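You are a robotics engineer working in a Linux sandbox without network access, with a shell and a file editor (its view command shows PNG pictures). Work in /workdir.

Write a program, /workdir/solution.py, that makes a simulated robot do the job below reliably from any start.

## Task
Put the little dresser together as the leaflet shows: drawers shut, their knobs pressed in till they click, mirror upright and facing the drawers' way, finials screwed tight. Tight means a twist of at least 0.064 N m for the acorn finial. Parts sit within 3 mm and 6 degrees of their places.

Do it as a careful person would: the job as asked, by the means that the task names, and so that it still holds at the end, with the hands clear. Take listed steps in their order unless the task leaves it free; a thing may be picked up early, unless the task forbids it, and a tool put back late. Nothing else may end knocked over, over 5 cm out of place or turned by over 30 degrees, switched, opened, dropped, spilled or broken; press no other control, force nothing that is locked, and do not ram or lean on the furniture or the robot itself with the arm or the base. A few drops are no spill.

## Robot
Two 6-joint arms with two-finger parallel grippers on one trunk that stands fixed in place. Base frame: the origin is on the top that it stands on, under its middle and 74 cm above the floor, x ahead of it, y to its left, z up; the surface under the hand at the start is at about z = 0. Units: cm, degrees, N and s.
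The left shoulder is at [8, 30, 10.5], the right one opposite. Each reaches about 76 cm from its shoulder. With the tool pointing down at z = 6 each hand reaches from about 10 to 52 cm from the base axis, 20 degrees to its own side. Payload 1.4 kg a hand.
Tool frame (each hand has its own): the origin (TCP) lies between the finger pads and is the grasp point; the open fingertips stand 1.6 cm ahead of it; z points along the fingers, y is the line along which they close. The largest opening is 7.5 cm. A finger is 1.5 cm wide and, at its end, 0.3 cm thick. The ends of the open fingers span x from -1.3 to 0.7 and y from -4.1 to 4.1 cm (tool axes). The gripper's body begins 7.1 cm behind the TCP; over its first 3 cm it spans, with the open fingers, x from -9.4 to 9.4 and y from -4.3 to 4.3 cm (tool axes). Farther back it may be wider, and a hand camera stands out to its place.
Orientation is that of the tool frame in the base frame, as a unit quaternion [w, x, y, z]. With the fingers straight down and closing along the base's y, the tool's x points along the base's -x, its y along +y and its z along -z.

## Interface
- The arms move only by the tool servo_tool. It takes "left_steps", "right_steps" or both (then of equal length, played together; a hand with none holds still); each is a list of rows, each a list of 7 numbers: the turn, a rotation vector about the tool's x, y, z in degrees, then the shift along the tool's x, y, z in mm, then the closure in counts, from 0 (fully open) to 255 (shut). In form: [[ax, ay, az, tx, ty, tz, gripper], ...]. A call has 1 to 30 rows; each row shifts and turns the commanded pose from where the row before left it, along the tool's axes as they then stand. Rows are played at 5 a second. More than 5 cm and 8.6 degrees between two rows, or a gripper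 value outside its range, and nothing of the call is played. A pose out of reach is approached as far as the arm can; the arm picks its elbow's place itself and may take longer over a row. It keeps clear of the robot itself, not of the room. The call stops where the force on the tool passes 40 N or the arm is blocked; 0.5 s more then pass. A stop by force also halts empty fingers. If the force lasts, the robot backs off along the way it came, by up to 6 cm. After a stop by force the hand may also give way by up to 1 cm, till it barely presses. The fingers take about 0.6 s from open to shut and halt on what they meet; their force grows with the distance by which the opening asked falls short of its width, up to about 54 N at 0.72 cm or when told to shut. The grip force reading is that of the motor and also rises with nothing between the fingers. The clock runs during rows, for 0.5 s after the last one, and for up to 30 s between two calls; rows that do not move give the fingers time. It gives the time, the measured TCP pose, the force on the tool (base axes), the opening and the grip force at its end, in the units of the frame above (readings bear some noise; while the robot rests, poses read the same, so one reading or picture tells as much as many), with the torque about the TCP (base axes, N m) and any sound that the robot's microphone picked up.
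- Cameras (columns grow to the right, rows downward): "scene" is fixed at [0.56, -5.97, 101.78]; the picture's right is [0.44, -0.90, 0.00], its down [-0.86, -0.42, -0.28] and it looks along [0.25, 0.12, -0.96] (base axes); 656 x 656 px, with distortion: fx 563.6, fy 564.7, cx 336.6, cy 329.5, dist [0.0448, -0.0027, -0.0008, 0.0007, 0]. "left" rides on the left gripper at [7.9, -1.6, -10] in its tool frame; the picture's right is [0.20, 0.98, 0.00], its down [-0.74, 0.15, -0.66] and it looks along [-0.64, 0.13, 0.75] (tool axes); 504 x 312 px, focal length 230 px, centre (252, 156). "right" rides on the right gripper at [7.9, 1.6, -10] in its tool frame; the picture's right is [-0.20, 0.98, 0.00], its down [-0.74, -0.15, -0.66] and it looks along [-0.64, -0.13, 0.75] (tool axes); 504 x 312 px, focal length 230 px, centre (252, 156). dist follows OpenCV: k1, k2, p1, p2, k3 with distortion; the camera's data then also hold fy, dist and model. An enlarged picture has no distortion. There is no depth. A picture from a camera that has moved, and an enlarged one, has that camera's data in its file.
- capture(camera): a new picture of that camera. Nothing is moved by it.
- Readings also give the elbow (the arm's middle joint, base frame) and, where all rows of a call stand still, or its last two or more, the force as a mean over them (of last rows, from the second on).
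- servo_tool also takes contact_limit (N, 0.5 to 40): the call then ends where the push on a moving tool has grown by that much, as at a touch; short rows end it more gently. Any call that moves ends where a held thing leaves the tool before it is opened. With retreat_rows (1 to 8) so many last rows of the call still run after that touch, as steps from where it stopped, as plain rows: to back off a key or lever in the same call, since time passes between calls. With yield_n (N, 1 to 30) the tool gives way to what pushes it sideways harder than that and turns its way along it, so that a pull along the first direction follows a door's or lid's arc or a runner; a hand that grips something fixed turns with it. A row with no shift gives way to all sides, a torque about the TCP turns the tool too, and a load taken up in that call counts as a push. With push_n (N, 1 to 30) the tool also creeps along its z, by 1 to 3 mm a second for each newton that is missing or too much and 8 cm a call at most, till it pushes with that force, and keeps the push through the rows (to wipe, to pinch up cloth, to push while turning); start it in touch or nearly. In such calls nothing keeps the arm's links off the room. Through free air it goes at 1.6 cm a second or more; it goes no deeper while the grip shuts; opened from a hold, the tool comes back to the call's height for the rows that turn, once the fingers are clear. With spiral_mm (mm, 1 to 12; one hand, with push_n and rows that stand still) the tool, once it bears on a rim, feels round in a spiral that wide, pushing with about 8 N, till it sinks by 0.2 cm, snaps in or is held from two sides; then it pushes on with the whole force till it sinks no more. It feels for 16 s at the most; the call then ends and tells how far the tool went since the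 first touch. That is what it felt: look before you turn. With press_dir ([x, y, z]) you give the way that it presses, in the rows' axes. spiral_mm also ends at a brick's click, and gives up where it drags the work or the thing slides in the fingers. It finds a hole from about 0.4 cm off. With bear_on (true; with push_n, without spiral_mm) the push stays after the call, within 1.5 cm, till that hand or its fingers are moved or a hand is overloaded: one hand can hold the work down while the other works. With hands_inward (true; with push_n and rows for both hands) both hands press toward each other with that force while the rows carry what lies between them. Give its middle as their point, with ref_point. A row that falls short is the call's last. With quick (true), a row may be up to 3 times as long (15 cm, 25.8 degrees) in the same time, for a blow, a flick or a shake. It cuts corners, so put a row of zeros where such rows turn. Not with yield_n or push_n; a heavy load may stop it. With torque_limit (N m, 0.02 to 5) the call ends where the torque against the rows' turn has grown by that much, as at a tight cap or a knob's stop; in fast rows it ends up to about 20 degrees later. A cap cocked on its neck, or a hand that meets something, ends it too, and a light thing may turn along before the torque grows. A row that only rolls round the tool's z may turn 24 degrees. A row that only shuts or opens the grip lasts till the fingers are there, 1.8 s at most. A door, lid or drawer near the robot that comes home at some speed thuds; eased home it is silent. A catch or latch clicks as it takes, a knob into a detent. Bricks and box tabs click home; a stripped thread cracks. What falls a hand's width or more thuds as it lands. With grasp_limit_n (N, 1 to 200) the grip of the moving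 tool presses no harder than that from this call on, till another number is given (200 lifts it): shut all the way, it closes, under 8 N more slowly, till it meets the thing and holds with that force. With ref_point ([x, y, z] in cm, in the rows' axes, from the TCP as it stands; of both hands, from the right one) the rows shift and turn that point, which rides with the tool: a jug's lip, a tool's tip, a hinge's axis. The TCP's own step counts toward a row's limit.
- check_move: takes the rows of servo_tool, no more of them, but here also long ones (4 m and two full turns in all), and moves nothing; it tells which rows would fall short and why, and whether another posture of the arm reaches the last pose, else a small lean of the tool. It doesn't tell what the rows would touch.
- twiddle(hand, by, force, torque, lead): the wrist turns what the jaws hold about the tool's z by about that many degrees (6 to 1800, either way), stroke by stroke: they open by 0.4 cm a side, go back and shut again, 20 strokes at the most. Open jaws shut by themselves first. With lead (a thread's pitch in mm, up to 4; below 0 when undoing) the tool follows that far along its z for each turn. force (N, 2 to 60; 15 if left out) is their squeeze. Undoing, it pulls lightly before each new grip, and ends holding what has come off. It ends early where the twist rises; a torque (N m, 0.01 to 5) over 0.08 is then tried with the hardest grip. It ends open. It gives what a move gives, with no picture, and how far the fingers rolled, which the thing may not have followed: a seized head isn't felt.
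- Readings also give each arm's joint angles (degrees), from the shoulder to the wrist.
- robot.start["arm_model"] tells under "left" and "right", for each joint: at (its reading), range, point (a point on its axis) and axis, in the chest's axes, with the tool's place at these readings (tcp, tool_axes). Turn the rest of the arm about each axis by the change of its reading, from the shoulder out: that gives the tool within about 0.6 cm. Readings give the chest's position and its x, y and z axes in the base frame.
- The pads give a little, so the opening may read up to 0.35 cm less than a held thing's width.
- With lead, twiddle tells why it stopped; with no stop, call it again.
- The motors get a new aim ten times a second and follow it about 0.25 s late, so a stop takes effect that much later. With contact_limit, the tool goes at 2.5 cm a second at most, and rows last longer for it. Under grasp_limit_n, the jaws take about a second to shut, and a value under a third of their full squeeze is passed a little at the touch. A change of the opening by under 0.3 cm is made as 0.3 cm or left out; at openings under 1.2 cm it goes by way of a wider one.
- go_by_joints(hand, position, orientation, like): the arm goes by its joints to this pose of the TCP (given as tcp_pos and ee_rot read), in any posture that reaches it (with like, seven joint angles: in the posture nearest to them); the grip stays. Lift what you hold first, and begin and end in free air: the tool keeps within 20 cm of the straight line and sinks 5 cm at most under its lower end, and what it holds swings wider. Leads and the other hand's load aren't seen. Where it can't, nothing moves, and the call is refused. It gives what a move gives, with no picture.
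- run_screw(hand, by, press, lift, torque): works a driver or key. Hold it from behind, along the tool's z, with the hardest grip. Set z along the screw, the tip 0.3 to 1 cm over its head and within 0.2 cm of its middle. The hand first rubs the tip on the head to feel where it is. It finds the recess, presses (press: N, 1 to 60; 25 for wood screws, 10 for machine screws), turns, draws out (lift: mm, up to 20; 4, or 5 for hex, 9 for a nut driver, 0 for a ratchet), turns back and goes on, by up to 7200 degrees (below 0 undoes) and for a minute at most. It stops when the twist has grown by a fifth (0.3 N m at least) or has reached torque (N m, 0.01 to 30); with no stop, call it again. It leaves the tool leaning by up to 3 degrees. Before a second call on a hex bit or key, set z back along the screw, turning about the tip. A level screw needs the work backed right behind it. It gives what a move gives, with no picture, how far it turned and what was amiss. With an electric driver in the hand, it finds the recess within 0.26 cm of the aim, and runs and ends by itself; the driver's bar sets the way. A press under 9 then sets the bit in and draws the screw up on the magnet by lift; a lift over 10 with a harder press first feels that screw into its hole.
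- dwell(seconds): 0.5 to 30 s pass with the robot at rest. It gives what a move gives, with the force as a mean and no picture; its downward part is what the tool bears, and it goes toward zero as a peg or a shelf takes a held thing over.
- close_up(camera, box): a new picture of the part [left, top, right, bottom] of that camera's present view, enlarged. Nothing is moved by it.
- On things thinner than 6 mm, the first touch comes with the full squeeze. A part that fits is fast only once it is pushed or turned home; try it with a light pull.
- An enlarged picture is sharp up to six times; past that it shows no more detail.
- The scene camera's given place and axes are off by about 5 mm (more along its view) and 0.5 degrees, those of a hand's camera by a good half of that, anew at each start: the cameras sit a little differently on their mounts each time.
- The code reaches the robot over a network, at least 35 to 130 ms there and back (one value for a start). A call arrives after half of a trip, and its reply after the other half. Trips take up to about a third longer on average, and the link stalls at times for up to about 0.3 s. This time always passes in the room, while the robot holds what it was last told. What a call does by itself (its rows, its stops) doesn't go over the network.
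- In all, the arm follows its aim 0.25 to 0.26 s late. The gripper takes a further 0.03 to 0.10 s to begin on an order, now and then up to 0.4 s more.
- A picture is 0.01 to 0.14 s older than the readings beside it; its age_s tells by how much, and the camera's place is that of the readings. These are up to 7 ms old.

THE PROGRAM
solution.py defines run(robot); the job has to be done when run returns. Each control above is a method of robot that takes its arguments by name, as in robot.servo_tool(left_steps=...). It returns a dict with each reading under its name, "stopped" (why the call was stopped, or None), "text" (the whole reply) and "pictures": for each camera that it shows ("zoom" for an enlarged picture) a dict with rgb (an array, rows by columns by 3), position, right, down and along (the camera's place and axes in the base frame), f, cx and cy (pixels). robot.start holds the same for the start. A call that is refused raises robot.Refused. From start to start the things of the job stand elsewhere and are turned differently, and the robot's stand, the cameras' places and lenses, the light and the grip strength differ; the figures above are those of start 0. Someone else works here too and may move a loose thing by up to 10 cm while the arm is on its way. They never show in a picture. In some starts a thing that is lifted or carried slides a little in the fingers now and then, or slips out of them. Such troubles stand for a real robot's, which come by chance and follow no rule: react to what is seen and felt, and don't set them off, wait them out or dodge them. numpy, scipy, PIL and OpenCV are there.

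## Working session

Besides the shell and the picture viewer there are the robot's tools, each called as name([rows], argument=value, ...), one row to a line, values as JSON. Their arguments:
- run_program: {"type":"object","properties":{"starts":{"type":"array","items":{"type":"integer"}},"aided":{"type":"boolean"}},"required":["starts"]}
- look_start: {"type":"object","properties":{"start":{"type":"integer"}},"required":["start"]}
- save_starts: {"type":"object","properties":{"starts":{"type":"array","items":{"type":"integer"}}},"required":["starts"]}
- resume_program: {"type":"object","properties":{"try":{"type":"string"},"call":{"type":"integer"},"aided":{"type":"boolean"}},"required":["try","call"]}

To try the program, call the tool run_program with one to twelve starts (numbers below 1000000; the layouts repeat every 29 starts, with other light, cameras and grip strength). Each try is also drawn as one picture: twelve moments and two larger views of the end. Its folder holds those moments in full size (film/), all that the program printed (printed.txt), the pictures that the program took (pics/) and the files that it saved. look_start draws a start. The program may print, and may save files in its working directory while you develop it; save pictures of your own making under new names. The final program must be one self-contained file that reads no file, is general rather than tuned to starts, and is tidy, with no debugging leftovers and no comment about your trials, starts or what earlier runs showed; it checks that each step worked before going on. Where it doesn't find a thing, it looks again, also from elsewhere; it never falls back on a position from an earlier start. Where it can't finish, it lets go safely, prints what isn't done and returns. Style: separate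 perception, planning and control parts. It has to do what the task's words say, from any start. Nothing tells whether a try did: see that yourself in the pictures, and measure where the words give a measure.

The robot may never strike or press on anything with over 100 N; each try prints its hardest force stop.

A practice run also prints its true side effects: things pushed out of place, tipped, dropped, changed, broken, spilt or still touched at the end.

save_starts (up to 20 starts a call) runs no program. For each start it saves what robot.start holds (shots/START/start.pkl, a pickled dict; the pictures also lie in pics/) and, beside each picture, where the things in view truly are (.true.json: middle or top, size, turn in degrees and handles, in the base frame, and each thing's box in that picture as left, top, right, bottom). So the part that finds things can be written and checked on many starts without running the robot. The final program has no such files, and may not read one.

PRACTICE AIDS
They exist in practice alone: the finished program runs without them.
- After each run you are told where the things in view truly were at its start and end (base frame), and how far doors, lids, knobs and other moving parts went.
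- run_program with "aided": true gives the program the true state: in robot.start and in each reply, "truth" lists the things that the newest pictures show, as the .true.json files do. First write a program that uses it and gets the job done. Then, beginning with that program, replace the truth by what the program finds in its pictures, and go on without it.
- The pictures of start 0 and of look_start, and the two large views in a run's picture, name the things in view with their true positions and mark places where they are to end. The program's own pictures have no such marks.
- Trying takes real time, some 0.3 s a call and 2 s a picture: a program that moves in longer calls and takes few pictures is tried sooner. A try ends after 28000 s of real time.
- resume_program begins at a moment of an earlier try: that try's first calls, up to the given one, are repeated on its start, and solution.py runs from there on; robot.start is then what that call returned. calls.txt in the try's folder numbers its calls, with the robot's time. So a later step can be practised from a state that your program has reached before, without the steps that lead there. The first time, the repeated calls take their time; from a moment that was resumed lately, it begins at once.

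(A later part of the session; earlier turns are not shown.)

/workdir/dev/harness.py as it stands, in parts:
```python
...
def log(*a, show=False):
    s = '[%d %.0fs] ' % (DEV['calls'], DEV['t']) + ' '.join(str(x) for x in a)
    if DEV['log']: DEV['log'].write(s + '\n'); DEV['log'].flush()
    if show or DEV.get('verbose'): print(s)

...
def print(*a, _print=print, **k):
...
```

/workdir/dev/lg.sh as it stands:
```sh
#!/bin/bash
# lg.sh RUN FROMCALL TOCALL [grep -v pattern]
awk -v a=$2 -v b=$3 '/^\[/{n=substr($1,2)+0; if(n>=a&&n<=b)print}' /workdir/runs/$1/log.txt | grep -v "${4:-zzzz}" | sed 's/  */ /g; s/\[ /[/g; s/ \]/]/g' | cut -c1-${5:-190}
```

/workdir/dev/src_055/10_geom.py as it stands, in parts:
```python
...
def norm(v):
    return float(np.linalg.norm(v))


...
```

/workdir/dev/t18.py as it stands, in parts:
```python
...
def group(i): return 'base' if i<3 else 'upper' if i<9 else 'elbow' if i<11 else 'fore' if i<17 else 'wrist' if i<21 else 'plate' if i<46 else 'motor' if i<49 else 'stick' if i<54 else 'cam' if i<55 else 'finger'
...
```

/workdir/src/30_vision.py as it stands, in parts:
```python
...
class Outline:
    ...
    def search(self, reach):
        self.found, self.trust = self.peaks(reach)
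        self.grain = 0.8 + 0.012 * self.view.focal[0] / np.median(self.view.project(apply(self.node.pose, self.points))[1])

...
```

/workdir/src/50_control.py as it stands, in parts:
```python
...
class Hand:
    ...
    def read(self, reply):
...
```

```bash
cd /workdir; dev/lg.sh 055_start204 195 420 'glide\|gap\|measure' 150 | head -150
```

```text
[195 299s] == knob 1
[195 299s] take knob left z [0.64 -0. -0.77] x [-0.77 0. -0.64] depth 1.42 score 7.31
[197 301s] near limit left [-64.3 -3. -15.2 -3.4 19.9 -26.8]
[199 311s] travel left to [29.3 35.41 7.3] q [19. -33. 57. -61. -12. -15.] left [0.2 0.9 -0.16 -0. -0.01 0.12] cpu 0.1
[203 311s] review che 0.88/464 kno 0.65/104 kno 0.65/71 rai 0.00/0 pos 0.65/134 pos 0.00/0 mir 0.00/0 fin 0.00/0 fin 0.00/0 [] cpu 0.5
[215 336s] travel left to [23.02 -1.31 6.18] q [-73. 10. 21. -46. 38. 66.] left [-0.45 0.09 -0. 0.21 0.68 0.22] cpu 2.6
[217 341s] travel right to [38.01 -4.39 11.03] q [34. 20. -7. -35. 7. -9.] left [-0.37 -1.43 0.99 -0.94 -0.34 0.8] cpu 0.1
[220 346s] press right [-0. -0. -6.] () moved [0.01 0. -0.01] turned [0.2 -1.3 0.4]
[221 348s] press right [-0. -0. -22.] () moved [-0.11 -0.2 -0.13] turned [-0.3 -1.1 0.5]
[224 348s] check knob in -1.58 tip -1.58 aside [-0.01 0. -0.38] turn [-0.5 0.2 0.1]
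[228 353s] check knob in -0.07 tip -0.07 aside [-0.16 0. -0.22] turn [-0.2 -0.4 0.6]
[232 357s] check knob in -0.22 tip -0.22 aside [-0.06 0. -0.27] turn [0.1 0.3 0.4]
[236 361s] check knob in -0.25 tip -0.25 aside [0.05 0. 0.19] turn [0.2 -0.3 -0.2]
[238 366s] press left [2. -0.1 -0.] (0.1, 14) moved [0.61 0.01 0.31] turned [-0.6 -1.3 0.5]
[239 366s] check knob in 0.63 tip 0.63 aside [-0.08 0. 0.47] turn [-0.2 -1.7 -0.5]
[241 370s] check knob in 0.64 tip 0.64 aside [-0.06 0. 0.46] turn [-0. -1. -0.1]
[243 374s] check knob in 0.62 tip 0.62 aside [-0.06 0. 0.46] turn [0.2 -0.9 0.2]
[247 378s] check knob in 0.42 tip 0.42 aside [0.22 0. 0.56] turn [-0.1 -1.1 0.3]
[251 382s] check knob in 0.41 tip 0.41 aside [0.19 0. 0.55] turn [-2.7 -1.3 1.2]
[256 388s] check knob in 0.44 tip 0.44 aside [0.22 0. 0.52] turn [0.2 -1.3 0.3]
[260 393s] check knob in 0.49 tip 0.49 aside [0.18 0. 0.48] turn [-3.5 -2.3 1.1]
[264 399s] TROUBLE knob 1: the knob did not click < put_knob click_in
[274 404s] review che 0.70/641 kno 0.00/0 rai 0.73/45 pos 0.69/178 pos 0.00/0 mir 0.54/510 fin 0.00/0 fin 0.00/0 [] cpu 1.0
[274 404s] take knob left z [0.84 -0.15 -0.52] x [-0.51 0.09 -0.86] depth 1.42 score 7.90
[276 409s] travel left to [25.61 0.69 9.53] q [-74. -4. 39. -72. 50. 46.] left [0.04 0.04 0.56 -0.69 0.15 -0.18] cpu 0.0
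[280 409s] review che 0.65/695 kno 0.70/64 rai 0.71/18 pos 0.70/170 pos 0.00/0 mir 0.61/527 fin 0.00/0 fin 0.00/0 [] cpu 1.0
[283 418s] travel left to [25.93 2.41 9.77] q [-37. -3. 33. -55. -23. 74.] left [0.51 0.61 -0.54 0.55 -1.63 0.06] cpu 0.1
[284 418s] find knob False [27.57 0.43 4.96] cpu 0.3
[285 422s] travel left to [31.31 -2.63 12.36] q [-56. 6. 14. -45. 23. 106.] left [-0.09 0.52 -0.31 0.1 0.57 0.34] cpu 0.1
[286 422s] find knob False [27.57 0.43 4.96] cpu 0.2
[286 422s] near limit right [56.8 -37.1 -8.5 -100. 25.3 -30.2]
[289 450s] travel right to [16.22 -1.36 9.89] q [71. -22. 48. -71. -1. -1.] left [0.27 1.55 -0.59 -0.12 -0. -0.95] cpu 1.8
[290 450s] find knob False [27.57 0.43 4.96] cpu 0.2
[291 456s] travel left to [27.47 30.01 19.54] q [0. -28. 22. -24. 0. 0.] left [0.29 0.21 0.35 -0.3 -0.54 -0.51] cpu 0.1
[292 461s] travel right to [27.7 -29.84 19.51] q [0. -28. 22. -24. 0. 0.] left [-0.17 -0.08 0.34 0.14 -0.27 0.26] cpu 0.1
[296 461s] find knob True [20.84 -0.24 1.61] cpu 4.0
[297 471s] travel right to [19.27 4.23 8.97] q [55. 18. 6. -36. 28. -24.] left [0.47 -0.36 0.07 0.17 0.25 -0.23] cpu 0.0
[299 471s] orient knob 0.80 [20.88 -0.31 1.57] [-0.99 0.11 -0.] was [-0.99 0.1 -0.03]
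[299 471s] TROUBLE knob 1: the knob is not where it was < put_knob take approach
[307 473s] review che 0.71/328 kno 0.77/112 kno 0.61/110 rai 0.00/0 pos 0.00/0 pos 0.00/0 mir 0.80/258 fin 0.00/0 fin 0.00/0 [] cpu 0.8
[309 473s] orient knob 0.80 [20.88 -0.36 1.56] [-0.99 0.11 -0.] was [-0.99 0.1 -0.04]
[309 473s] take knob left z [0.18 -0.02 -0.98] x [0.98 -0.11 0.18] depth 1.42 score 13.89
[310 480s] travel right to [27.6 -29.99 19.41] q [0. -28. 22. -24. 0. 0.] left [0.13 0.12 0.04 0.16 -0.34 -0.61] cpu 0.0
[313 491s] travel left to [20.79 -0.58 6.16] q [-76. 8. 22. -34. 10. -111.] left [-0.17 -0.77 0.51 0.17 0.16 0.24] cpu 0.1
[317 491s] review che 0.82/476 kno 0.81/99 kno 0.00/0 rai 0.78/154 pos 0.73/340 pos 0.73/185 mir 0.67/627 fin 0.62/39 fin 0.94/24 [] cpu 0.9
[328 503s] near limit left [10.5 12.4 -2.8 -2.4 0.2 -8.5]
[330 514s] travel left to [30.3 35.62 6.86] q [10. 16. 12. -18. 2. -10.] left [-0.35 0.64 -0.85 0.56 0.1 0.74] cpu 0.1
[343 528s] take knob left z [0.64 -0. -0.77] x [-0.77 0. -0.64] depth 1.42 score 7.35
[345 533s] travel left to [29.29 35.38 7.41] q [19. -33. 57. -61. -12. -15.] left [0.31 0.56 0.43 -0.65 -0.19 -0.26] cpu 0.0
[349 533s] review che 0.77/576 kno 0.62/110 kno 0.65/64 rai 0.76/109 pos 0.73/243 pos 0.72/180 mir 0.65/625 fin 0.52/41 fin 0.89/24 [] cpu 0.9
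[361 551s] travel left to [23.95 1.16 6.46] q [-69. 2. 30. -56. 33. 51.] left [-0.07 -0.12 0.01 -0.35 0.42 0.01] cpu 0.1
[363 558s] travel right to [38.06 0.45 11.64] q [35. 26. -12. -26. 7. -104.] left [-0.18 0.28 0. -2.08 0.38 0.34] cpu 0.1
[366 563s] press right [-0. -0. -6.] () moved [-0.11 -0.11 -0.18] turned [0.2 -0.9 0.1]
[367 565s] press right [-0. -0. -22.] () moved [-0.09 -0.1 -0.14] turned [0.4 -0.5 0.1]
[371 565s] check knob in -2.36 tip -2.36 aside [-0.16 0. 0.03] turn [-2.9 1.3 0.5]
[376 571s] check knob in -0.48 tip -0.48 aside [0.12 0. -0.13] turn [0. 0. 0.2]
[381 575s] check knob in -0.44 tip -0.44 aside [-0.12 0. -0.26] turn [0.1 0.2 0.4]
[385 578s] check knob in -0.43 tip -0.43 aside [0. 0. -0.09] turn [0.1 0.2 0.1]
[387 584s] press left [2. -0.4 -0.] (0.1, 14) moved [0.06 0.12 -0.07] turned [0.1 0.2 -0.2]
[388 588s] press left [2. -0.4 -0.] (0.25, 14) moved [-0. 0. -0.] turned [0.1 0.2 -0.2]
[389 592s] press left [2. -0.4 -0.] (0.45, 14) moved [-0. -0.06 -0.01] turned [0.1 0.3 -0.4]
[391 592s] check knob in -0.06 tip -0.06 aside [0.04 0. 0.12] turn [0.5 0.1 -0.]
[398 598s] check knob in -0.18 tip -0.18 aside [-0.01 0. 0.03] turn [-0.4 -0.1 0.]
[400 605s] press left [2. -0.4 -0.] (0.1, 14) moved [-0.01 0.05 -0.03] turned [0.1 0.1 -0.3]
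[401 608s] press left [2. -0.4 -0.] (0.25, 14) moved [-0.02 0.03 -0.02] turned [0.1 0.2 -0.2]
[402 612s] press left [2. -0.4 -0.] (0.45, 14) moved [0.03 -0.07 -0.07] turned [-0.1 0.2 -0.1]
[404 612s] check knob in -0.06 tip -0.06 aside [0.23 0. 0.15] turn [0.7 -0. -0.1]
[411 619s] check knob in -0.28 tip -0.28 aside [0.03 0. 0.42] turn [-0.3 0.1 -0.1]
[416 623s] check knob in -0.36 tip -0.36 aside [-0.07 0. 0.03] turn [0.3 -0. 0.2]
```

```bash
cd /workdir; cat > /tmp/st.py <<'E'
import re,glob,numpy as np
for f in sorted(glob.glob('runs/05[0-5]_start*/log.txt')):
    L=open(f).read().split('\n'); out=[]; cur=[]
    nv=0
    for l in L:
        m=re.search(r'measure (\d+) knob',l)
        if m: nv=int(m.group(1))
        m=re.search(r'check knob in (\S+) tip \S+ aside \[(.*?)\]',l)
        if m:
            i=float(m.group(1)); a=np.array(m.group(2).split(),float)
            if i>0.3: cur.append('%.2f/%.2f(%d)'%(i,np.linalg.norm(a),nv))
            elif cur: cur.append('OUT'); out.append(cur); cur=[]
        if 'snap' in l: cur.append('SNAP')
        if ('==' in l or 'TROUBLE' in l) and cur: out.append(cur); cur=[]
    for c in out: print(f[5:-8],' '.join(c[:7]))
E
python3 /tmp/st.py
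```

```text
050_start17 1.01/0.20(2) 1.02/0.19(2) SNAP 1.06/0.18(2) 0.88/0.01(2)
050_start17 0.83/0.19(2) 0.92/0.18(2) 0.97/0.18(2) SNAP 1.02/0.17(2) 0.75/0.00(2)
050_start2 0.57/0.04(1) 0.75/0.05(1) SNAP 0.85/0.06(1) 0.85/0.00(1)
050_start2 1.00/0.20(1) 1.02/0.21(1) 1.05/0.22(1) SNAP 0.90/0.06(1) 0.74/0.00(1)
050_start20 0.44/0.15(2) 0.46/0.13(2) SNAP 0.58/0.16(2) 0.70/0.01(2)
050_start20 0.66/0.00(1) 0.94/0.19(1) 0.97/0.16(1) 0.98/0.15(1) SNAP 0.80/0.03(1) 0.77/0.00(1)
050_start21 0.58/0.08(2) 0.76/0.11(2) SNAP 0.84/0.06(2) 0.89/0.01(2)
050_start21 0.64/0.05(2) 0.77/0.06(2) SNAP 0.84/0.04(2) 0.87/0.02(2)
050_start23 0.75/0.01(2) 0.77/0.04(2) SNAP 0.87/0.12(2) 0.87/0.01(2)
050_start23 0.69/0.12(2) 0.98/0.16(2) 1.00/0.17(2) SNAP 1.06/0.16(2) 0.89/0.01(2)
050_start25 0.56/0.15(2) 0.76/0.11(2) SNAP 0.86/0.05(2) 0.71/0.01(2)
050_start25 0.55/0.04(1) 0.78/0.09(1) SNAP 0.88/0.06(1) 0.73/0.01(1)
050_start26 0.52/0.03(1) 0.53/0.18(1) 0.53/0.18(1) 0.54/0.18(1) 0.54/0.19(1) 0.54/0.19(1) 0.53/0.19(1)
050_start26 0.76/0.04(2) 0.76/0.09(2) SNAP 0.87/0.14(2) 0.89/0.01(2)
050_start26 0.58/0.02(2) 0.59/0.01(2) SNAP 0.85/0.07(2) 0.83/0.01(2)
050_start27 0.72/0.05(2) 0.77/0.03(2) 0.59/0.09(2) SNAP 0.65/0.11(2) 0.74/0.01(2)
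050_start27 0.65/0.06(2) 0.84/0.05(2) SNAP 0.90/0.01(2) 0.75/0.00(2)
050_start28 0.58/0.02(2) 0.79/0.04(2) SNAP 0.87/0.04(2) 0.88/0.01(2)
050_start28 0.61/0.02(2) 0.77/0.09(2) 0.78/0.07(2) SNAP 0.96/0.11(2) 0.86/0.01(2)
050_start9 0.62/0.19(2) 0.81/0.06(2) 0.79/0.05(2) SNAP 0.88/0.07(2) 0.84/0.00(2)
050_start9 0.75/0.04(2) 0.77/0.09(2) 0.79/0.08(2) SNAP 0.87/0.07(2) 0.87/0.01(2)
055_start203 0.60/0.13(2) 0.78/0.03(2) 0.80/0.04(2) SNAP 0.86/0.07(4) 0.89/0.01(2)
055_start203 0.68/0.04(1) 0.68/0.07(1) SNAP 1.06/0.17(3) 0.89/0.00(1)
055_start204 0.63/0.48(1) 0.64/0.46(1) 0.62/0.46(1) 0.42/0.60(3) 0.41/0.58(3) 0.44/0.56(3) 0.49/0.51(3)
055_start204 0.70/0.14(2) 0.81/0.15(2) 0.78/0.04(2) SNAP 0.85/0.04(4) 0.88/0.00(2)
055_start204 0.71/0.03(1) 0.72/0.11(1) SNAP 1.03/0.14(3) 0.75/0.01(1)
055_start205 0.68/0.30(1) 0.74/0.25(1) 0.74/0.26(1) SNAP 1.17/0.25(3) 0.75/0.01(1)
055_start205 0.32/0.10(1) 0.56/0.01(1) SNAP 0.94/0.10(3) 0.91/0.00(1)
055_start207 0.62/0.05(1) 1.00/0.20(1) 1.03/0.18(1) SNAP 1.12/0.17(3) 0.89/0.00(1)
055_start207 0.72/0.06(2) 0.73/0.08(2) SNAP 0.86/0.06(4) 0.76/0.01(2)
055_start208 0.72/0.18(1) 0.74/0.04(1) SNAP 1.04/0.15(3) 0.75/0.01(1)
055_start208 0.58/0.03(2) 0.78/0.08(2) 0.80/0.09(2) SNAP 0.88/0.06(4) 0.88/0.01(2)
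055_start209 0.62/0.07(1) 0.92/0.11(1) SNAP 1.00/0.11(3) 0.74/0.00(1)
055_start209 0.76/0.04(2) 0.76/0.13(2) SNAP 0.85/0.03(4) 0.86/0.02(2)
055_start217 0.60/0.16(2) 0.74/0.07(2) 0.75/0.05(2) SNAP 0.83/0.07(4) 0.85/0.01(2)
055_start217 0.62/0.05(2) 0.75/0.13(2) 0.75/0.13(2) SNAP 0.84/0.09(4) 0.85/0.01(2)
055_start223 0.73/0.04(2) 0.79/0.07(2) SNAP 0.88/0.04(4) 0.88/0.01(2)
055_start223 0.70/0.01(2) 0.79/0.12(2) SNAP 0.89/0.07(4) 0.89/0.01(2)
055_start226 0.74/0.03(2) 0.76/0.05(2) SNAP 0.86/0.05(4) 0.90/0.00(2)
055_start226 0.62/0.04(2) 0.77/0.04(2) 0.79/0.06(2) SNAP 0.85/0.06(4) 0.87/0.00(2)
055_start228 0.76/0.04(1) 0.82/0.08(1) SNAP 0.96/0.08(3) 0.72/0.01(1)
055_start228 0.52/0.04(2) 0.78/0.09(2) 0.80/0.09(2) SNAP 0.88/0.06(4) 0.88/0.01(2)
055_start229 0.51/0.09(2) 0.90/0.14(2) SNAP 0.96/0.13(4) 0.71/0.01(2)
055_start229 0.73/0.05(2) 0.75/0.13(2) SNAP 0.84/0.09(4) 0.86/0.01(2)
055_start230 0.41/0.06(1) 0.72/0.03(1) SNAP 1.12/0.17(3) 0.73/0.01(1)
055_start230 0.66/0.06(2) 0.78/0.06(2) SNAP 0.85/0.05(4) 0.87/0.00(2)
```

```bash
cd /workdir; dev/lg.sh 055_start204 215 264 'glide\|gap\|press' 170 | head -60; sed -n '/def brace/,/^    def [a-z_]*(self[^)]*):$/p' src/45_planner.py | head -70
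```

```text
[215 336s] travel left to [23.02 -1.31 6.18] q [-73. 10. 21. -46. 38. 66.] left [-0.45 0.09 -0. 0.21 0.68 0.22] cpu 2.6
[217 341s] travel right to [38.01 -4.39 11.03] q [34. 20. -7. -35. 7. -9.] left [-0.37 -1.43 0.99 -0.94 -0.34 0.8] cpu 0.1
[218 341s] measure 1 chest ev 0.77/202 mv 0.07/0.0 hands 0.00/0.0 0.08/0.1 cpu 0.1
[224 348s] measure 3 knob ev 0.81/339 mv 0.13/0.3 drawer ev 0.76/235 mv 0.18/0.4 chest ev 0.70/349 mv 0.07/0.2 hands 0.20/0.6 0.38/0.6 cpu 0.6
[224 348s] check knob in -1.58 tip -1.58 aside [-0.01 0. -0.38] turn [-0.5 0.2 0.1]
[228 353s] measure 1 knob ev 0.88/249 mv 0.25/0.6 drawer ev 0.86/155 mv 0.14/0.2 chest ev 0.69/97 mv 0.08/0.1 hands 0.18/0.3 0.00/0.0 cpu 0.2
[228 353s] check knob in -0.07 tip -0.07 aside [-0.16 0. -0.22] turn [-0.2 -0.4 0.6]
[232 357s] measure 1 knob ev 0.85/250 mv 0.10/0.3 drawer ev 0.83/146 mv 0.14/0.2 chest ev 0.62/88 mv 0.09/0.2 hands 0.08/0.1 0.00/0.0 cpu 0.2
[232 357s] check knob in -0.22 tip -0.22 aside [-0.06 0. -0.27] turn [0.1 0.3 0.4]
[236 361s] measure 1 knob ev 0.87/250 mv 0.04/0.1 drawer ev 0.85/154 mv 0.03/0.1 chest ev 0.57/96 mv 0.02/0.0 hands 0.01/0.0 0.00/0.0 cpu 0.3
[236 361s] check knob in -0.25 tip -0.25 aside [0.05 0. 0.19] turn [0.2 -0.3 -0.2]
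[239 366s] measure 1 knob ev 0.89/236 mv 0.03/0.3 drawer ev 0.84/160 mv 0.05/0.3 chest ev 0.49/99 mv 0.00/0.3 hands 0.02/0.1 0.00/0.0 cpu 0.3
[239 366s] check knob in 0.63 tip 0.63 aside [-0.08 0. 0.47] turn [-0.2 -1.7 -0.5]
[241 370s] measure 1 knob ev 0.90/231 mv 0.10/0.1 drawer ev 0.73/155 mv 0.11/0.2 chest ev 0.00/0 mv 0.08/0.1 ABSENT hands 0.10/0.2 0.00/0.0 cpu 0.3
[241 370s] check knob in 0.64 tip 0.64 aside [-0.06 0. 0.46] turn [-0. -1. -0.1]
[243 374s] measure 1 knob ev 0.90/233 mv 0.08/0.2 drawer ev 0.76/152 mv 0.07/0.1 chest ev 0.00/0 mv 0.05/0.1 ABSENT hands 0.07/0.2 0.00/0.0 cpu 0.3
[243 374s] check knob in 0.62 tip 0.62 aside [-0.06 0. 0.46] turn [0.2 -0.9 0.2]
[247 378s] measure 3 knob ev 0.85/304 mv 0.35/0.6 drawer ev 0.77/264 mv 0.28/0.9 chest ev 0.60/493 mv 0.26/0.9 hands 0.33/0.6 0.06/0.2 cpu 0.7
[247 378s] check knob in 0.42 tip 0.42 aside [0.22 0. 0.56] turn [-0.1 -1.1 0.3]
[251 382s] measure 3 knob ev 0.84/307 mv 0.12/0.3 drawer ev 0.76/263 mv 0.63/3.1 chest ev 0.50/480 mv 0.52/2.4 hands 0.11/0.2 0.11/0.2 cpu 0.7
[251 382s] check knob in 0.41 tip 0.41 aside [0.19 0. 0.55] turn [-2.7 -1.3 1.2]
[256 388s] measure 3 knob ev 0.85/306 mv 0.13/0.6 drawer ev 0.68/265 mv 0.11/0.8 chest ev 0.60/469 mv 0.24/1.5 hands 0.12/0.3 0.08/0.2 cpu 0.7
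[256 388s] check knob in 0.44 tip 0.44 aside [0.22 0. 0.52] turn [0.2 -1.3 0.3]
[260 393s] measure 3 knob ev 0.84/301 mv 0.06/1.3 drawer ev 0.76/269 mv 0.87/3.7 chest ev 0.41/474 mv 0.57/2.3 hands 0.05/0.1 0.05/0.1 cpu 0.7
[260 393s] check knob in 0.49 tip 0.49 aside [0.18 0. 0.48] turn [-3.5 -2.3 1.1]
[264 399s] TROUBLE knob 1: the knob did not click < put_knob click_in
    def brace(self, hand, seat, spheres, force, blind=2.0, across=None):
        """A posture in which a hand's shut fingers bear on the chest's top and its camera sees a seat.

        For a seat in the front, the fingers stand behind it, so that a push there cannot turn the chest."""
        chest, frontal = self.bench.chest, abs(seat.way_in[2]) < 0.5
        line = apply(inverse(chest.pose), seat.entry)[0] * frontal
        spots = [(line + aside, y, CHEST_TOP) for aside in (0, -2.5, 2.5, -5, 5, -8, 8, -10, 10) for y in (-3.5, -1.5, 0.3, 3.4, 4.5)
                 if abs(line + aside) < (10.5 if y < -1 or y > 4 else 6) and (frontal or y < -1)]
        turns = [turn(EZ, heading) @ turn(EX, lean) @ tool_at((0, 0, 0), 0, tilt) for heading in range(0, 360, 15)
                 for lean in range(-30, 31, 10) for tilt in range(-30, 31, 10)]
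        tools = np.array([chest.pose @ pose(spot) @ turned @ pose(-FINGERTIP) for spot in spots for turned in turns])
        joints = hand.kinematics.solve(tools)
        scores = -0.3 * frontal * np.repeat(np.abs(np.array(spots)[:, 0] - line), len(turns)) - 4 * (1 + tools[:, 2, 2])
        scores -= 1.4 * self.failed(hand, tools)
        scores[hand.slack(tools) < 9] = np.nan
        room = self.room(hand, 0.0, touchable=[chest])
        room.force, toward = -force * EZ, seat.way_in if frontal else None
        room.reserve(*spheres)
        found = (self._best_view(hand, room, joints, scores, seat.landmarks(), spheres[0], across, toward, blind, margin)
                 for margin in (1.6, 1.0, 0.5))
        return next((posture for posture in found if posture is not None), None)

    def _best_view(self, hand, room, joints, scores, points, spheres, across=None, toward=None, blind=9.0, margin=1.6):
```

```bash
cd /workdir; dev/lg.sh 055_start208 0 260 'glide\|gap\|press\|check\|near limit' 190 | grep -v "measure [0-9] drawer ev 0.[6-9]" | head -130
```

```text
[0 0s] == survey
[0 0s] measure 1 drawer ev 0.00/0 mv 0.00/0.0 ABSENT drawer ev 0.91/320 mv 0.05/0.1 rail ev 0.00/0 mv 0.00/0.0 ABSENT post ev 0.00/0 mv 0.00/0.0 ABSENT post ev 0.00/0 mv 0.00/0.0 ABSENT mirr
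[0 0s] measure 1 drawer ev 0.00/0 mv 0.00/0.0 ABSENT drawer ev 0.00/0 mv 0.00/0.0 ABSENT rail ev 0.74/109 mv 0.04/0.5 post ev 0.00/0 mv 0.00/0.0 ABSENT post ev 0.00/0 mv 0.00/0.0 ABSENT mirr
[0 0s] measure 1 drawer ev 0.00/0 mv 0.00/0.0 ABSENT drawer ev 0.91/320 mv 0.01/0.0 rail ev 0.00/0 mv 0.00/0.0 ABSENT post ev 0.00/0 mv 0.00/0.0 ABSENT post ev 0.00/0 mv 0.00/0.0 ABSENT mirr
[0 0s] measure 1 drawer ev 0.00/0 mv 0.00/0.0 ABSENT drawer ev 0.00/0 mv 0.00/0.0 ABSENT rail ev 0.74/110 mv 0.03/0.3 post ev 0.00/0 mv 0.00/0.0 ABSENT post ev 0.00/0 mv 0.00/0.0 ABSENT mirr
[0 0s] measure 1 drawer ev 0.00/0 mv 0.00/0.0 ABSENT drawer ev 0.91/320 mv 0.02/0.1 rail ev 0.00/0 mv 0.00/0.0 ABSENT post ev 0.00/0 mv 0.00/0.0 ABSENT post ev 0.00/0 mv 0.00/0.0 ABSENT mirr
[0 0s] measure 1 drawer ev 0.00/0 mv 0.00/0.0 ABSENT drawer ev 0.00/0 mv 0.00/0.0 ABSENT rail ev 0.74/110 mv 0.02/0.5 post ev 0.00/0 mv 0.00/0.0 ABSENT post ev 0.00/0 mv 0.00/0.0 ABSENT mirr
[0 0s] find chest True [30.98 -1.37 5.5] cpu 1.5
[0 0s] find finial True [18.46 -31.84 1.22] cpu 1.7
[0 0s] find finial False [25.53 -23.91 2.3] cpu 1.6
[1 14s] travel right to [19.79 -34.27 6.22] q [-26. 19. 26. -6. 15. 31.] left [-0.38 -0.01 0.67 0.08 0.76 0.99] cpu 0.1
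[2 14s] measure 1 finial ev 0.83/38 mv 2.33/3.5 hands 0.00/0.0 0.58/0.9 cpu 0.4
[3 14s] orient finial 0.82 [18.34 -29.51 1.26] [-0.99 0.03 -0.09] was [-1. 0.01 -0.05]
[3 14s] measure 2 finial ev 0.81/149 mv 0.06/0.7 hands 0.00/0.0 0.03/0.2 cpu 0.4
[4 20s] travel left to [27.43 29.98 19.48] q [0. -28. 22. -24. 0. 0.] left [0.16 0.23 0.16 -0.28 0. 0.37] cpu 0.0
[5 24s] travel right to [27.23 -30.07 18.96] q [0. -28. 22. -24. 0. 0.] left [0.72 0.12 -0.7 -0.28 -0.89 -0.94] cpu 0.0
[9 24s] measure 4 hands 0.17/0.3 0.18/0.3 cpu 0.2
[9 24s] find finial False [25.53 -23.91 2.3] cpu 12.4
[11 24s] measure 2 hands 0.00/0.0 0.00/0.0 cpu 0.1
[11 24s] find finial True [18.4 -31.87 1.22] cpu 1.6
[12 43s] travel right to [18.79 -34.32 6.21] q [-34. 16. 30. -8. 19. 26.] left [-0.1 0.21 -0.06 -0.05 0.28 0.1] cpu 0.0
[13 43s] measure 1 finial ev 0.00/0 mv 0.00/0.0 ABSENT hands 0.00/0.0 0.13/0.4 cpu 0.3
[13 43s] find finial False [18.4 -31.87 1.22] cpu 0.1
[14 43s] measure 1 finial ev 0.00/0 mv 0.00/0.0 ABSENT hands 0.00/0.0 0.03/0.1 cpu 0.3
[14 43s] find finial False [18.4 -31.87 1.22] cpu 0.1
[15 50s] travel left to [13.25 -24.8 20.69] q [-74. 28. -21. -46. -16. 112.] left [0.04 0.49 -0.59 0.27 0.03 -0.62] cpu 0.1
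[16 50s] measure 1 finial ev 0.00/0 mv 0.00/0.0 ABSENT hands 0.47/0.5 0.00/0.0 cpu 0.2
[16 50s] find finial False [18.4 -31.87 1.22] cpu 0.1
[17 50s] measure 1 finial ev 0.00/0 mv 0.00/0.0 ABSENT hands 0.07/0.1 0.00/0.0 cpu 0.1
[17 50s] find finial False [18.4 -31.87 1.22] cpu 0.1
[17 50s] find finial False [18.4 -31.87 1.22] cpu 1.6
[18 56s] travel right to [18.15 -39.81 7.07] q [-39. 6. 27. -6. 13. 66.] left [-0.43 -0.8 -0.19 0.39 0.08 0.35] cpu 0.1
[19 56s] measure 1 hands 0.00/0.0 0.14/0.6 cpu 0.1
[19 56s] find finial False [18.4 -31.87 1.22] cpu 0.1
[20 70s] travel right to [21.49 -36.01 9.48] q [-46. 6. 28. -8. 16. -30.] left [-0.27 0.61 -0.03 0.02 -0.43 -1.24] cpu 0.1
[21 70s] measure 1 hands 0.00/0.0 0.17/0.1 cpu 0.0
[21 70s] find finial True [31.21 -37.32 1.7] cpu 0.3
[22 73s] travel right to [29.58 -39.22 6.66] q [-48. 18. 23. -23. 38. -15.] left [-0.14 0.05 0.23 -0.03 0.64 1.08] cpu 0.0
[23 73s] measure 1 finial ev 0.56/58 mv 0.22/7.1 hands 0.00/0.0 0.19/0.3 cpu 0.1
[24 73s] orient finial 0.53 [31.53 -37.48 1.66] [-0.8 -0.19 0.57] was [-0.04 0. 1.]
[26 82s] travel right to [29.31 -40.89 5.5] q [-34. 5. 26. -21. 28. 111.] left [0.34 -0.25 0.02 -0.32 -0.29 -0.03] cpu 0.0
[27 82s] measure 1 finial ev 0.00/0 mv 0.00/0.0 ABSENT hands 0.00/0.0 0.22/0.2 cpu 0.4
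[27 82s] find finial True [31.53 -36.94 1.25] cpu 0.2
[28 82s] orient finial 0.84 [31.43 -37.18 1.34] [0.67 -0.74 -0.11] was [0.6 -0.8 -0.05]
[28 82s] measure 2 finial ev 0.82/160 mv 0.05/0.5 hands 0.00/0.0 0.03/0.1 cpu 0.5
[28 82s] == chest
[28 82s] take chest left z [0. -0. -1.] x [-0.09 1. -0.] depth 1.0 score 6.50
[31 95s] travel left to [32.24 7.49 13.15] q [-45. 24. -17. -7. -0. -40.] left [0.09 -0.29 -0.31 0.45 -0.08 -0.67] cpu 0.1
[35 95s] measure 4 hands 0.20/0.2 0.02/0.0 cpu 0.2
[35 95s] review che 0.44/535 dra 0.35/565 dra 0.49/141 kno 0.09/61 kno 0.02/130 rai 0.58/55 pos 0.00/0 pos 0.00/0 mir 0.34/492 fin 0.43/93 fin 0.82/44 MISSING ['drawer', 'knob', 'knob', 'mir
[36 100s] travel left to [28.7 26.81 15.59] q [-19. -10. 17. -7. 0. -95.] left [-0.25 -0.34 0.1 -0.75 -0.03 -0.09] cpu 0.0
[38 103s] travel left to [34.3 30.11 7.49] q [-25. -1. 38. -38. 30. -93.] left [0.1 -0.14 0.25 -0.14 0.51 0.04] cpu 0.0
[39 103s] measure 1 knob ev 0.81/82 mv 0.06/0.3 hands 0.10/0.2 0.00/0.0 cpu 0.0
[40 103s] measure 2 knob ev 0.80/340 mv 0.04/0.4 hands 0.09/0.2 0.00/0.0 cpu 0.1
[41 105s] travel left to [26.31 30.41 7.69] q [-35. -15. 49. -30. 30. -80.] left [-0.02 0. 0.24 -0.34 -0.17 -0.06] cpu 0.0
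[42 105s] measure 1 knob ev 0.80/82 mv 0.07/0.2 hands 0.13/0.4 0.00/0.0 cpu 0.1
[43 105s] measure 2 knob ev 0.84/327 mv 0.06/0.6 hands 0.03/0.0 0.00/0.0 cpu 0.1
[44 111s] travel right to [27.99 -28.61 25.06] q [41. -30. 23. -13. -37. 73.] left [0.63 0.19 0.31 0.14 -0.73 -0.91] cpu 0.1
[45 111s] measure 1 mirror ev 0.63/256 mv 0.22/0.1 hands 0.00/0.0 0.15/0.2 cpu 0.3
[47 116s] travel left to [32.41 7.66 13.56] q [-45. 24. -17. -7. -0. -40.] left [-0.27 0.53 -0.42 0.56 0.05 0.46] cpu 0.0
[48 116s] measure 1 chest ev 0.00/0 mv 0.00/0.0 ABSENT hands 0.12/0.2 0.00/0.0 cpu 0.2
[50 124s] travel right to [20.32 -6.61 13.55] q [63. -16. 27. -39. -14. -26.] left [-0.24 -0.3 0.18 -0.14 0.55 -1.01] cpu 0.1
[51 124s] measure 1 chest ev 0.00/0 mv 0.00/0.0 ABSENT hands 0.00/0.0 0.22/0.7 cpu 0.3
[51 124s] find chest True [31.22 1.86 5.5] cpu 0.6
[51 124s] TROUBLE chest: the chest is not where it was < set_chest take approach
[59 127s] measure 4 hands 0.12/0.2 0.15/0.3 cpu 0.2
[59 127s] review che 0.41/695 dra 0.52/284 dra 0.54/96 kno 0.38/77 kno 0.54/135 rai 0.59/177 pos 0.55/419 pos 0.67/186 mir 0.57/706 fin 0.22/34 fin 0.81/36 MISSING ['chest', 'knob', 'finial'
[60 127s] measure 1 chest ev 0.78/247 mv 2.18/0.1 hands 0.00/0.0 0.08/0.1 cpu 0.1
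[61 133s] travel left to [34.74 28.77 7.55] q [-12. 23. 2. -13. 8. -34.] left [0.22 0.14 -0.67 0.44 -0.22 0.26] cpu 0.1
[62 133s] measure 1 knob ev 0.00/0 mv 0.00/0.0 ABSENT hands 0.10/0.2 0.00/0.0 cpu 0.3
[62 133s] find knob True [35.46 31.45 1.63] cpu 0.2
[63 133s] orient knob 0.69 [35.39 31.45 1.75] [1. -0.01 0.07] was [1. -0. 0.06]
[63 133s] measure 2 knob ev 0.74/318 mv 0.11/0.8 hands 0.09/0.1 0.00/0.0 cpu 0.4
[65 143s] travel right to [19.54 -32.55 11.33] q [-34. -13. 33. -8. 9. -38.] left [-0.51 -0.01 -0.4 0.36 0.26 -0.35] cpu 0.1
[66 143s] measure 1 finial ev 0.86/45 mv 0.17/4.6 hands 0.00/0.0 0.02/0.0 cpu 0.1
[67 143s] orient finial 0.75 [18.29 -29.55 1.22] [-0.99 0.06 -0.15] was [-1. 0.08 -0.04]
[67 143s] measure 2 finial ev 0.77/192 mv 0.10/0.4 hands 0.00/0.0 0.06/0.2 cpu 0.1
[67 143s] take chest right z [-0. -0. -1.] x [0.11 -0.99 -0.] depth 1.0 score 17.49
[70 156s] travel right to [33.86 -7.11 13.79] q [45. 28. -22. -6. 0. 52.] left [0.03 0.15 0.41 -1.74 0.15 0.28] cpu 0.1
[74 156s] measure 4 hands 0.06/0.0 0.13/0.5 cpu 0.2
[74 156s] review che 0.58/373 dra 0.57/612 dra 0.62/68 kno 0.71/104 kno 0.16/202 rai 0.75/137 pos 0.63/323 pos 0.68/194 mir 0.72/489 fin 0.22/33 fin 0.12/36 MISSING ['knob', 'finial', 'finia
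[75 160s] travel left to [27.48 27.86 7.47] q [-25. 17. 18. -10. 17. -33.] left [-0.16 -0.99 0.47 -0.51 0.03 -0.2] cpu 0.0
[76 160s] measure 1 knob ev 0.00/0 mv 0.00/0.0 ABSENT hands 0.23/0.4 0.00/0.0 cpu 0.2
[76 160s] find knob True [27.45 31.83 1.63] cpu 0.2
[77 160s] orient knob 0.69 [27.42 31.78 1.72] [1. -0.02 0.] was [1. -0.02 0.03]
[77 160s] measure 2 knob ev 0.75/294 mv 0.13/0.9 hands 0.03/0.1 0.00/0.0 cpu 0.3
[79 173s] travel right to [19.74 -30.34 6.18] q [-28. 3. 38. -14. 14. -27.] left [-0.08 -0.22 -0.31 1.06 -0.11 -0.27] cpu 0.1
[80 173s] measure 1 finial ev 0.86/42 mv 0.05/1.0 hands 0.00/0.0 0.04/0.1 cpu 0.1
[81 173s] orient finial 0.77 [18.21 -29.55 1.23] [-0.99 0.06 -0.14] was [-0.99 0.05 -0.15]
[81 173s] measure 2 finial ev 0.78/189 mv 0.08/1.8 hands 0.00/0.0 0.02/0.0 cpu 0.1
[82 177s] travel right to [31.72 -36.65 6.78] q [-25. 19. 10. -17. 9. -34.] left [-0.01 0.6 -0.75 0.62 0.06 -0.3] cpu 0.0
[83 177s] measure 1 finial ev 0.52/58 mv 0.10/1.8 hands 0.00/0.0 0.04/0.1 cpu 0.1
[84 177s] orient finial 0.58 [31.34 -37.22 1.22] [0.68 -0.73 -0.1] was [0.66 -0.73 -0.15]
[85 182s] travel right to [30.81 -39.13 6.48] q [-31. 29. 1. -7. 23. 25.] left [-0.13 -0.08 0.37 0.07 0.02 0.5] cpu 0.0
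[86 182s] measure 1 finial ev 0.70/46 mv 0.13/3.3 hands 0.00/0.0 0.08/0.3 cpu 0.1
[87 182s] orient finial 0.64 [31.35 -37.24 1.23] [0.66 -0.74 -0.1] was [0.64 -0.76 -0.07]
[87 182s] measure 2 finial ev 0.64/128 mv 0.03/0.6 hands 0.00/0.0 0.02/0.0 cpu 0.3
[87 182s] TROUBLE chest: the knob has been moved < regain_chest set_chest take approach
[95 186s] measure 4 hands 0.03/0.1 0.04/0.1 cpu 0.4
[95 186s] review che 0.54/590 dra 0.64/499 dra 0.77/263 kno 0.82/86 kno 0.61/111 rai 0.37/109 pos 0.67/215 pos 0.00/0 mir 0.32/246 fin 0.59/28 fin 0.72/48 MISSING ['rail', 'mirror'] cpu 1.2
[96 190s] travel right to [31.54 -31.51 11.44] q [-18. 10. 10. -11. 32. 40.] left [0.16 -0.59 0.04 -0.39 -0.05 -0.31] cpu 0.0
[97 190s] measure 1 rail ev 0.00/0 mv 0.00/0.0 ABSENT hands 0.00/0.0 0.10/0.2 cpu 0.3
[97 190s] find rail True [31.86 -23.57 2.35] cpu 0.4
[98 194s] travel right to [34.59 -26.25 22.42] q [8. 4. -13. -6. -0. -1.] left [0.43 0.17 -0.27 0.19 -0.32 -0.49] cpu 0.0
[99 194s] measure 1 mirror ev 0.00/0 mv 0.00/0.0 ABSENT hands 0.00/0.0 0.10/0.3 cpu 0.2
[99 194s] find mirror False [36.53 -26.25 7.01] cpu 0.4
[100 199s] travel right to [23.84 -34.8 19.41] q [-28. -26. 19. -8. 27. 61.] left [-0.29 0.37 0.34 -0.02 0.22 0.4] cpu 0.0
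[101 199s] measure 1 mirror ev 0.56/211 mv 0.24/0.7 hands 0.00/0.0 0.17/0.4 cpu 0.1
[101 199s] take chest right z [-0. -0. -1.] x [0.11 -0.99 -0.] depth 1.0 score 17.49
[103 204s] travel right to [34.1 -6.67 13.44] q [45. 28. -22. -6. 0. 52.] left [-0.17 -0.21 0.24 -0.42 0.12 0.46] cpu 0.0
[107 204s] measure 4 hands 0.01/0.1 0.06/0.1 cpu 0.2
[107 204s] review che 0.49/299 dra 0.64/407 dra 0.45/13 kno 0.80/88 kno 0.60/112 rai 0.46/151 pos 0.55/327 pos 0.51/193 mir 0.69/491 fin 0.83/32 fin 0.81/35 [] cpu 0.9
[108 204s] measure 1 chest ev 0.75/160 mv 0.01/0.1 hands 0.00/0.0 0.01/0.0 cpu 0.1
[110 208s] measure 1 chest ev 0.64/180 mv 0.08/0.2 hands 0.00/0.0 0.10/0.2 cpu 0.1
[117 219s] measure 1 chest ev 0.74/152 mv 0.19/0.2 hands 0.00/0.0 0.06/0.2 cpu 0.1
[117 219s] == drawer 1
[117 219s] take drawer left z [-0.03 -0.26 -0.97] x [0.01 0.97 -0.26] depth 0.7 score 6.78
[119 224s] travel left to [23.52 18.78 8.56] q [-33. -15. 36. -28. -14. -57.] left [-0.3 -0.31 0.88 -0.76 -1. 0.43] cpu 0.1
[123 224s] measure 4 hands 0.06/0.1 0.05/0.1 cpu 0.2
[123 224s] review che 0.50/365 dra 0.44/601 dra 0.52/450 kno 0.35/28 kno 0.00/0 rai 0.38/165 pos 0.61/322 pos 0.69/198 mir 0.34/678 fin 0.23/32 fin 0.82/39 MISSING ['knob', 'rail', 'mirror',
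[124 229s] travel left to [29.53 32. 8.34] q [-19. 12. 21. -5. 19. -98.] left [0.42 0.14 -0.71 0.82 -0.23 -0.94] cpu 0.1
[125 229s] measure 1 knob ev 0.75/93 mv 0.30/4.7 hands 0.03/0.1 0.00/0.0 cpu 0.1
[126 229s] orient knob 0.67 [35.08 31.3 1.77] [1. -0.01 -0.02] was [1. -0.01 -0.03]
[126 229s] measure 2 knob ev 0.80/384 mv 0.23/1.2 hands 0.23/0.5 0.00/0.0 cpu 0.2
[127 234s] travel right to [31.71 -29.82 15.17] q [10. -5. 13. -8. 0. 94.] left [-0.25 -0.07 -0.08 0.16 -0.23 0.43] cpu 0.1
[128 234s] measure 1 rail ev 0.91/65 mv 0.23/0.1 hands 0.00/0.0 0.09/0.2 cpu 0.1
[129 238s] travel right to [24.61 -33.88 19.37] q [-24. -25. 19. -8. 27. 61.] left [0.36 0.3 0.13 0.87 -0.07 -0.58] cpu 0.0
[130 238s] measure 1 mirror ev 0.54/232 mv 1.76/7.9 hands 0.00/0.0 0.06/0.1 cpu 0.1
[131 243s] travel right to [18.5 -31.53 6.68] q [-24. 15. 30. -8. 19. 26.] left [-0.27 0.15 -0.48 -1.59 0.24 0.59] cpu 0.0
[132 243s] measure 1 finial ev 0.86/39 mv 0.22/5.0 hands 0.00/0.0 0.03/0.2 cpu 0.1
```

save_starts(starts=[208])

```text
shots/208: start.pkl, pics/000_scene.true.json, pics/000_right.true.json, pics/000_left.true.json
```

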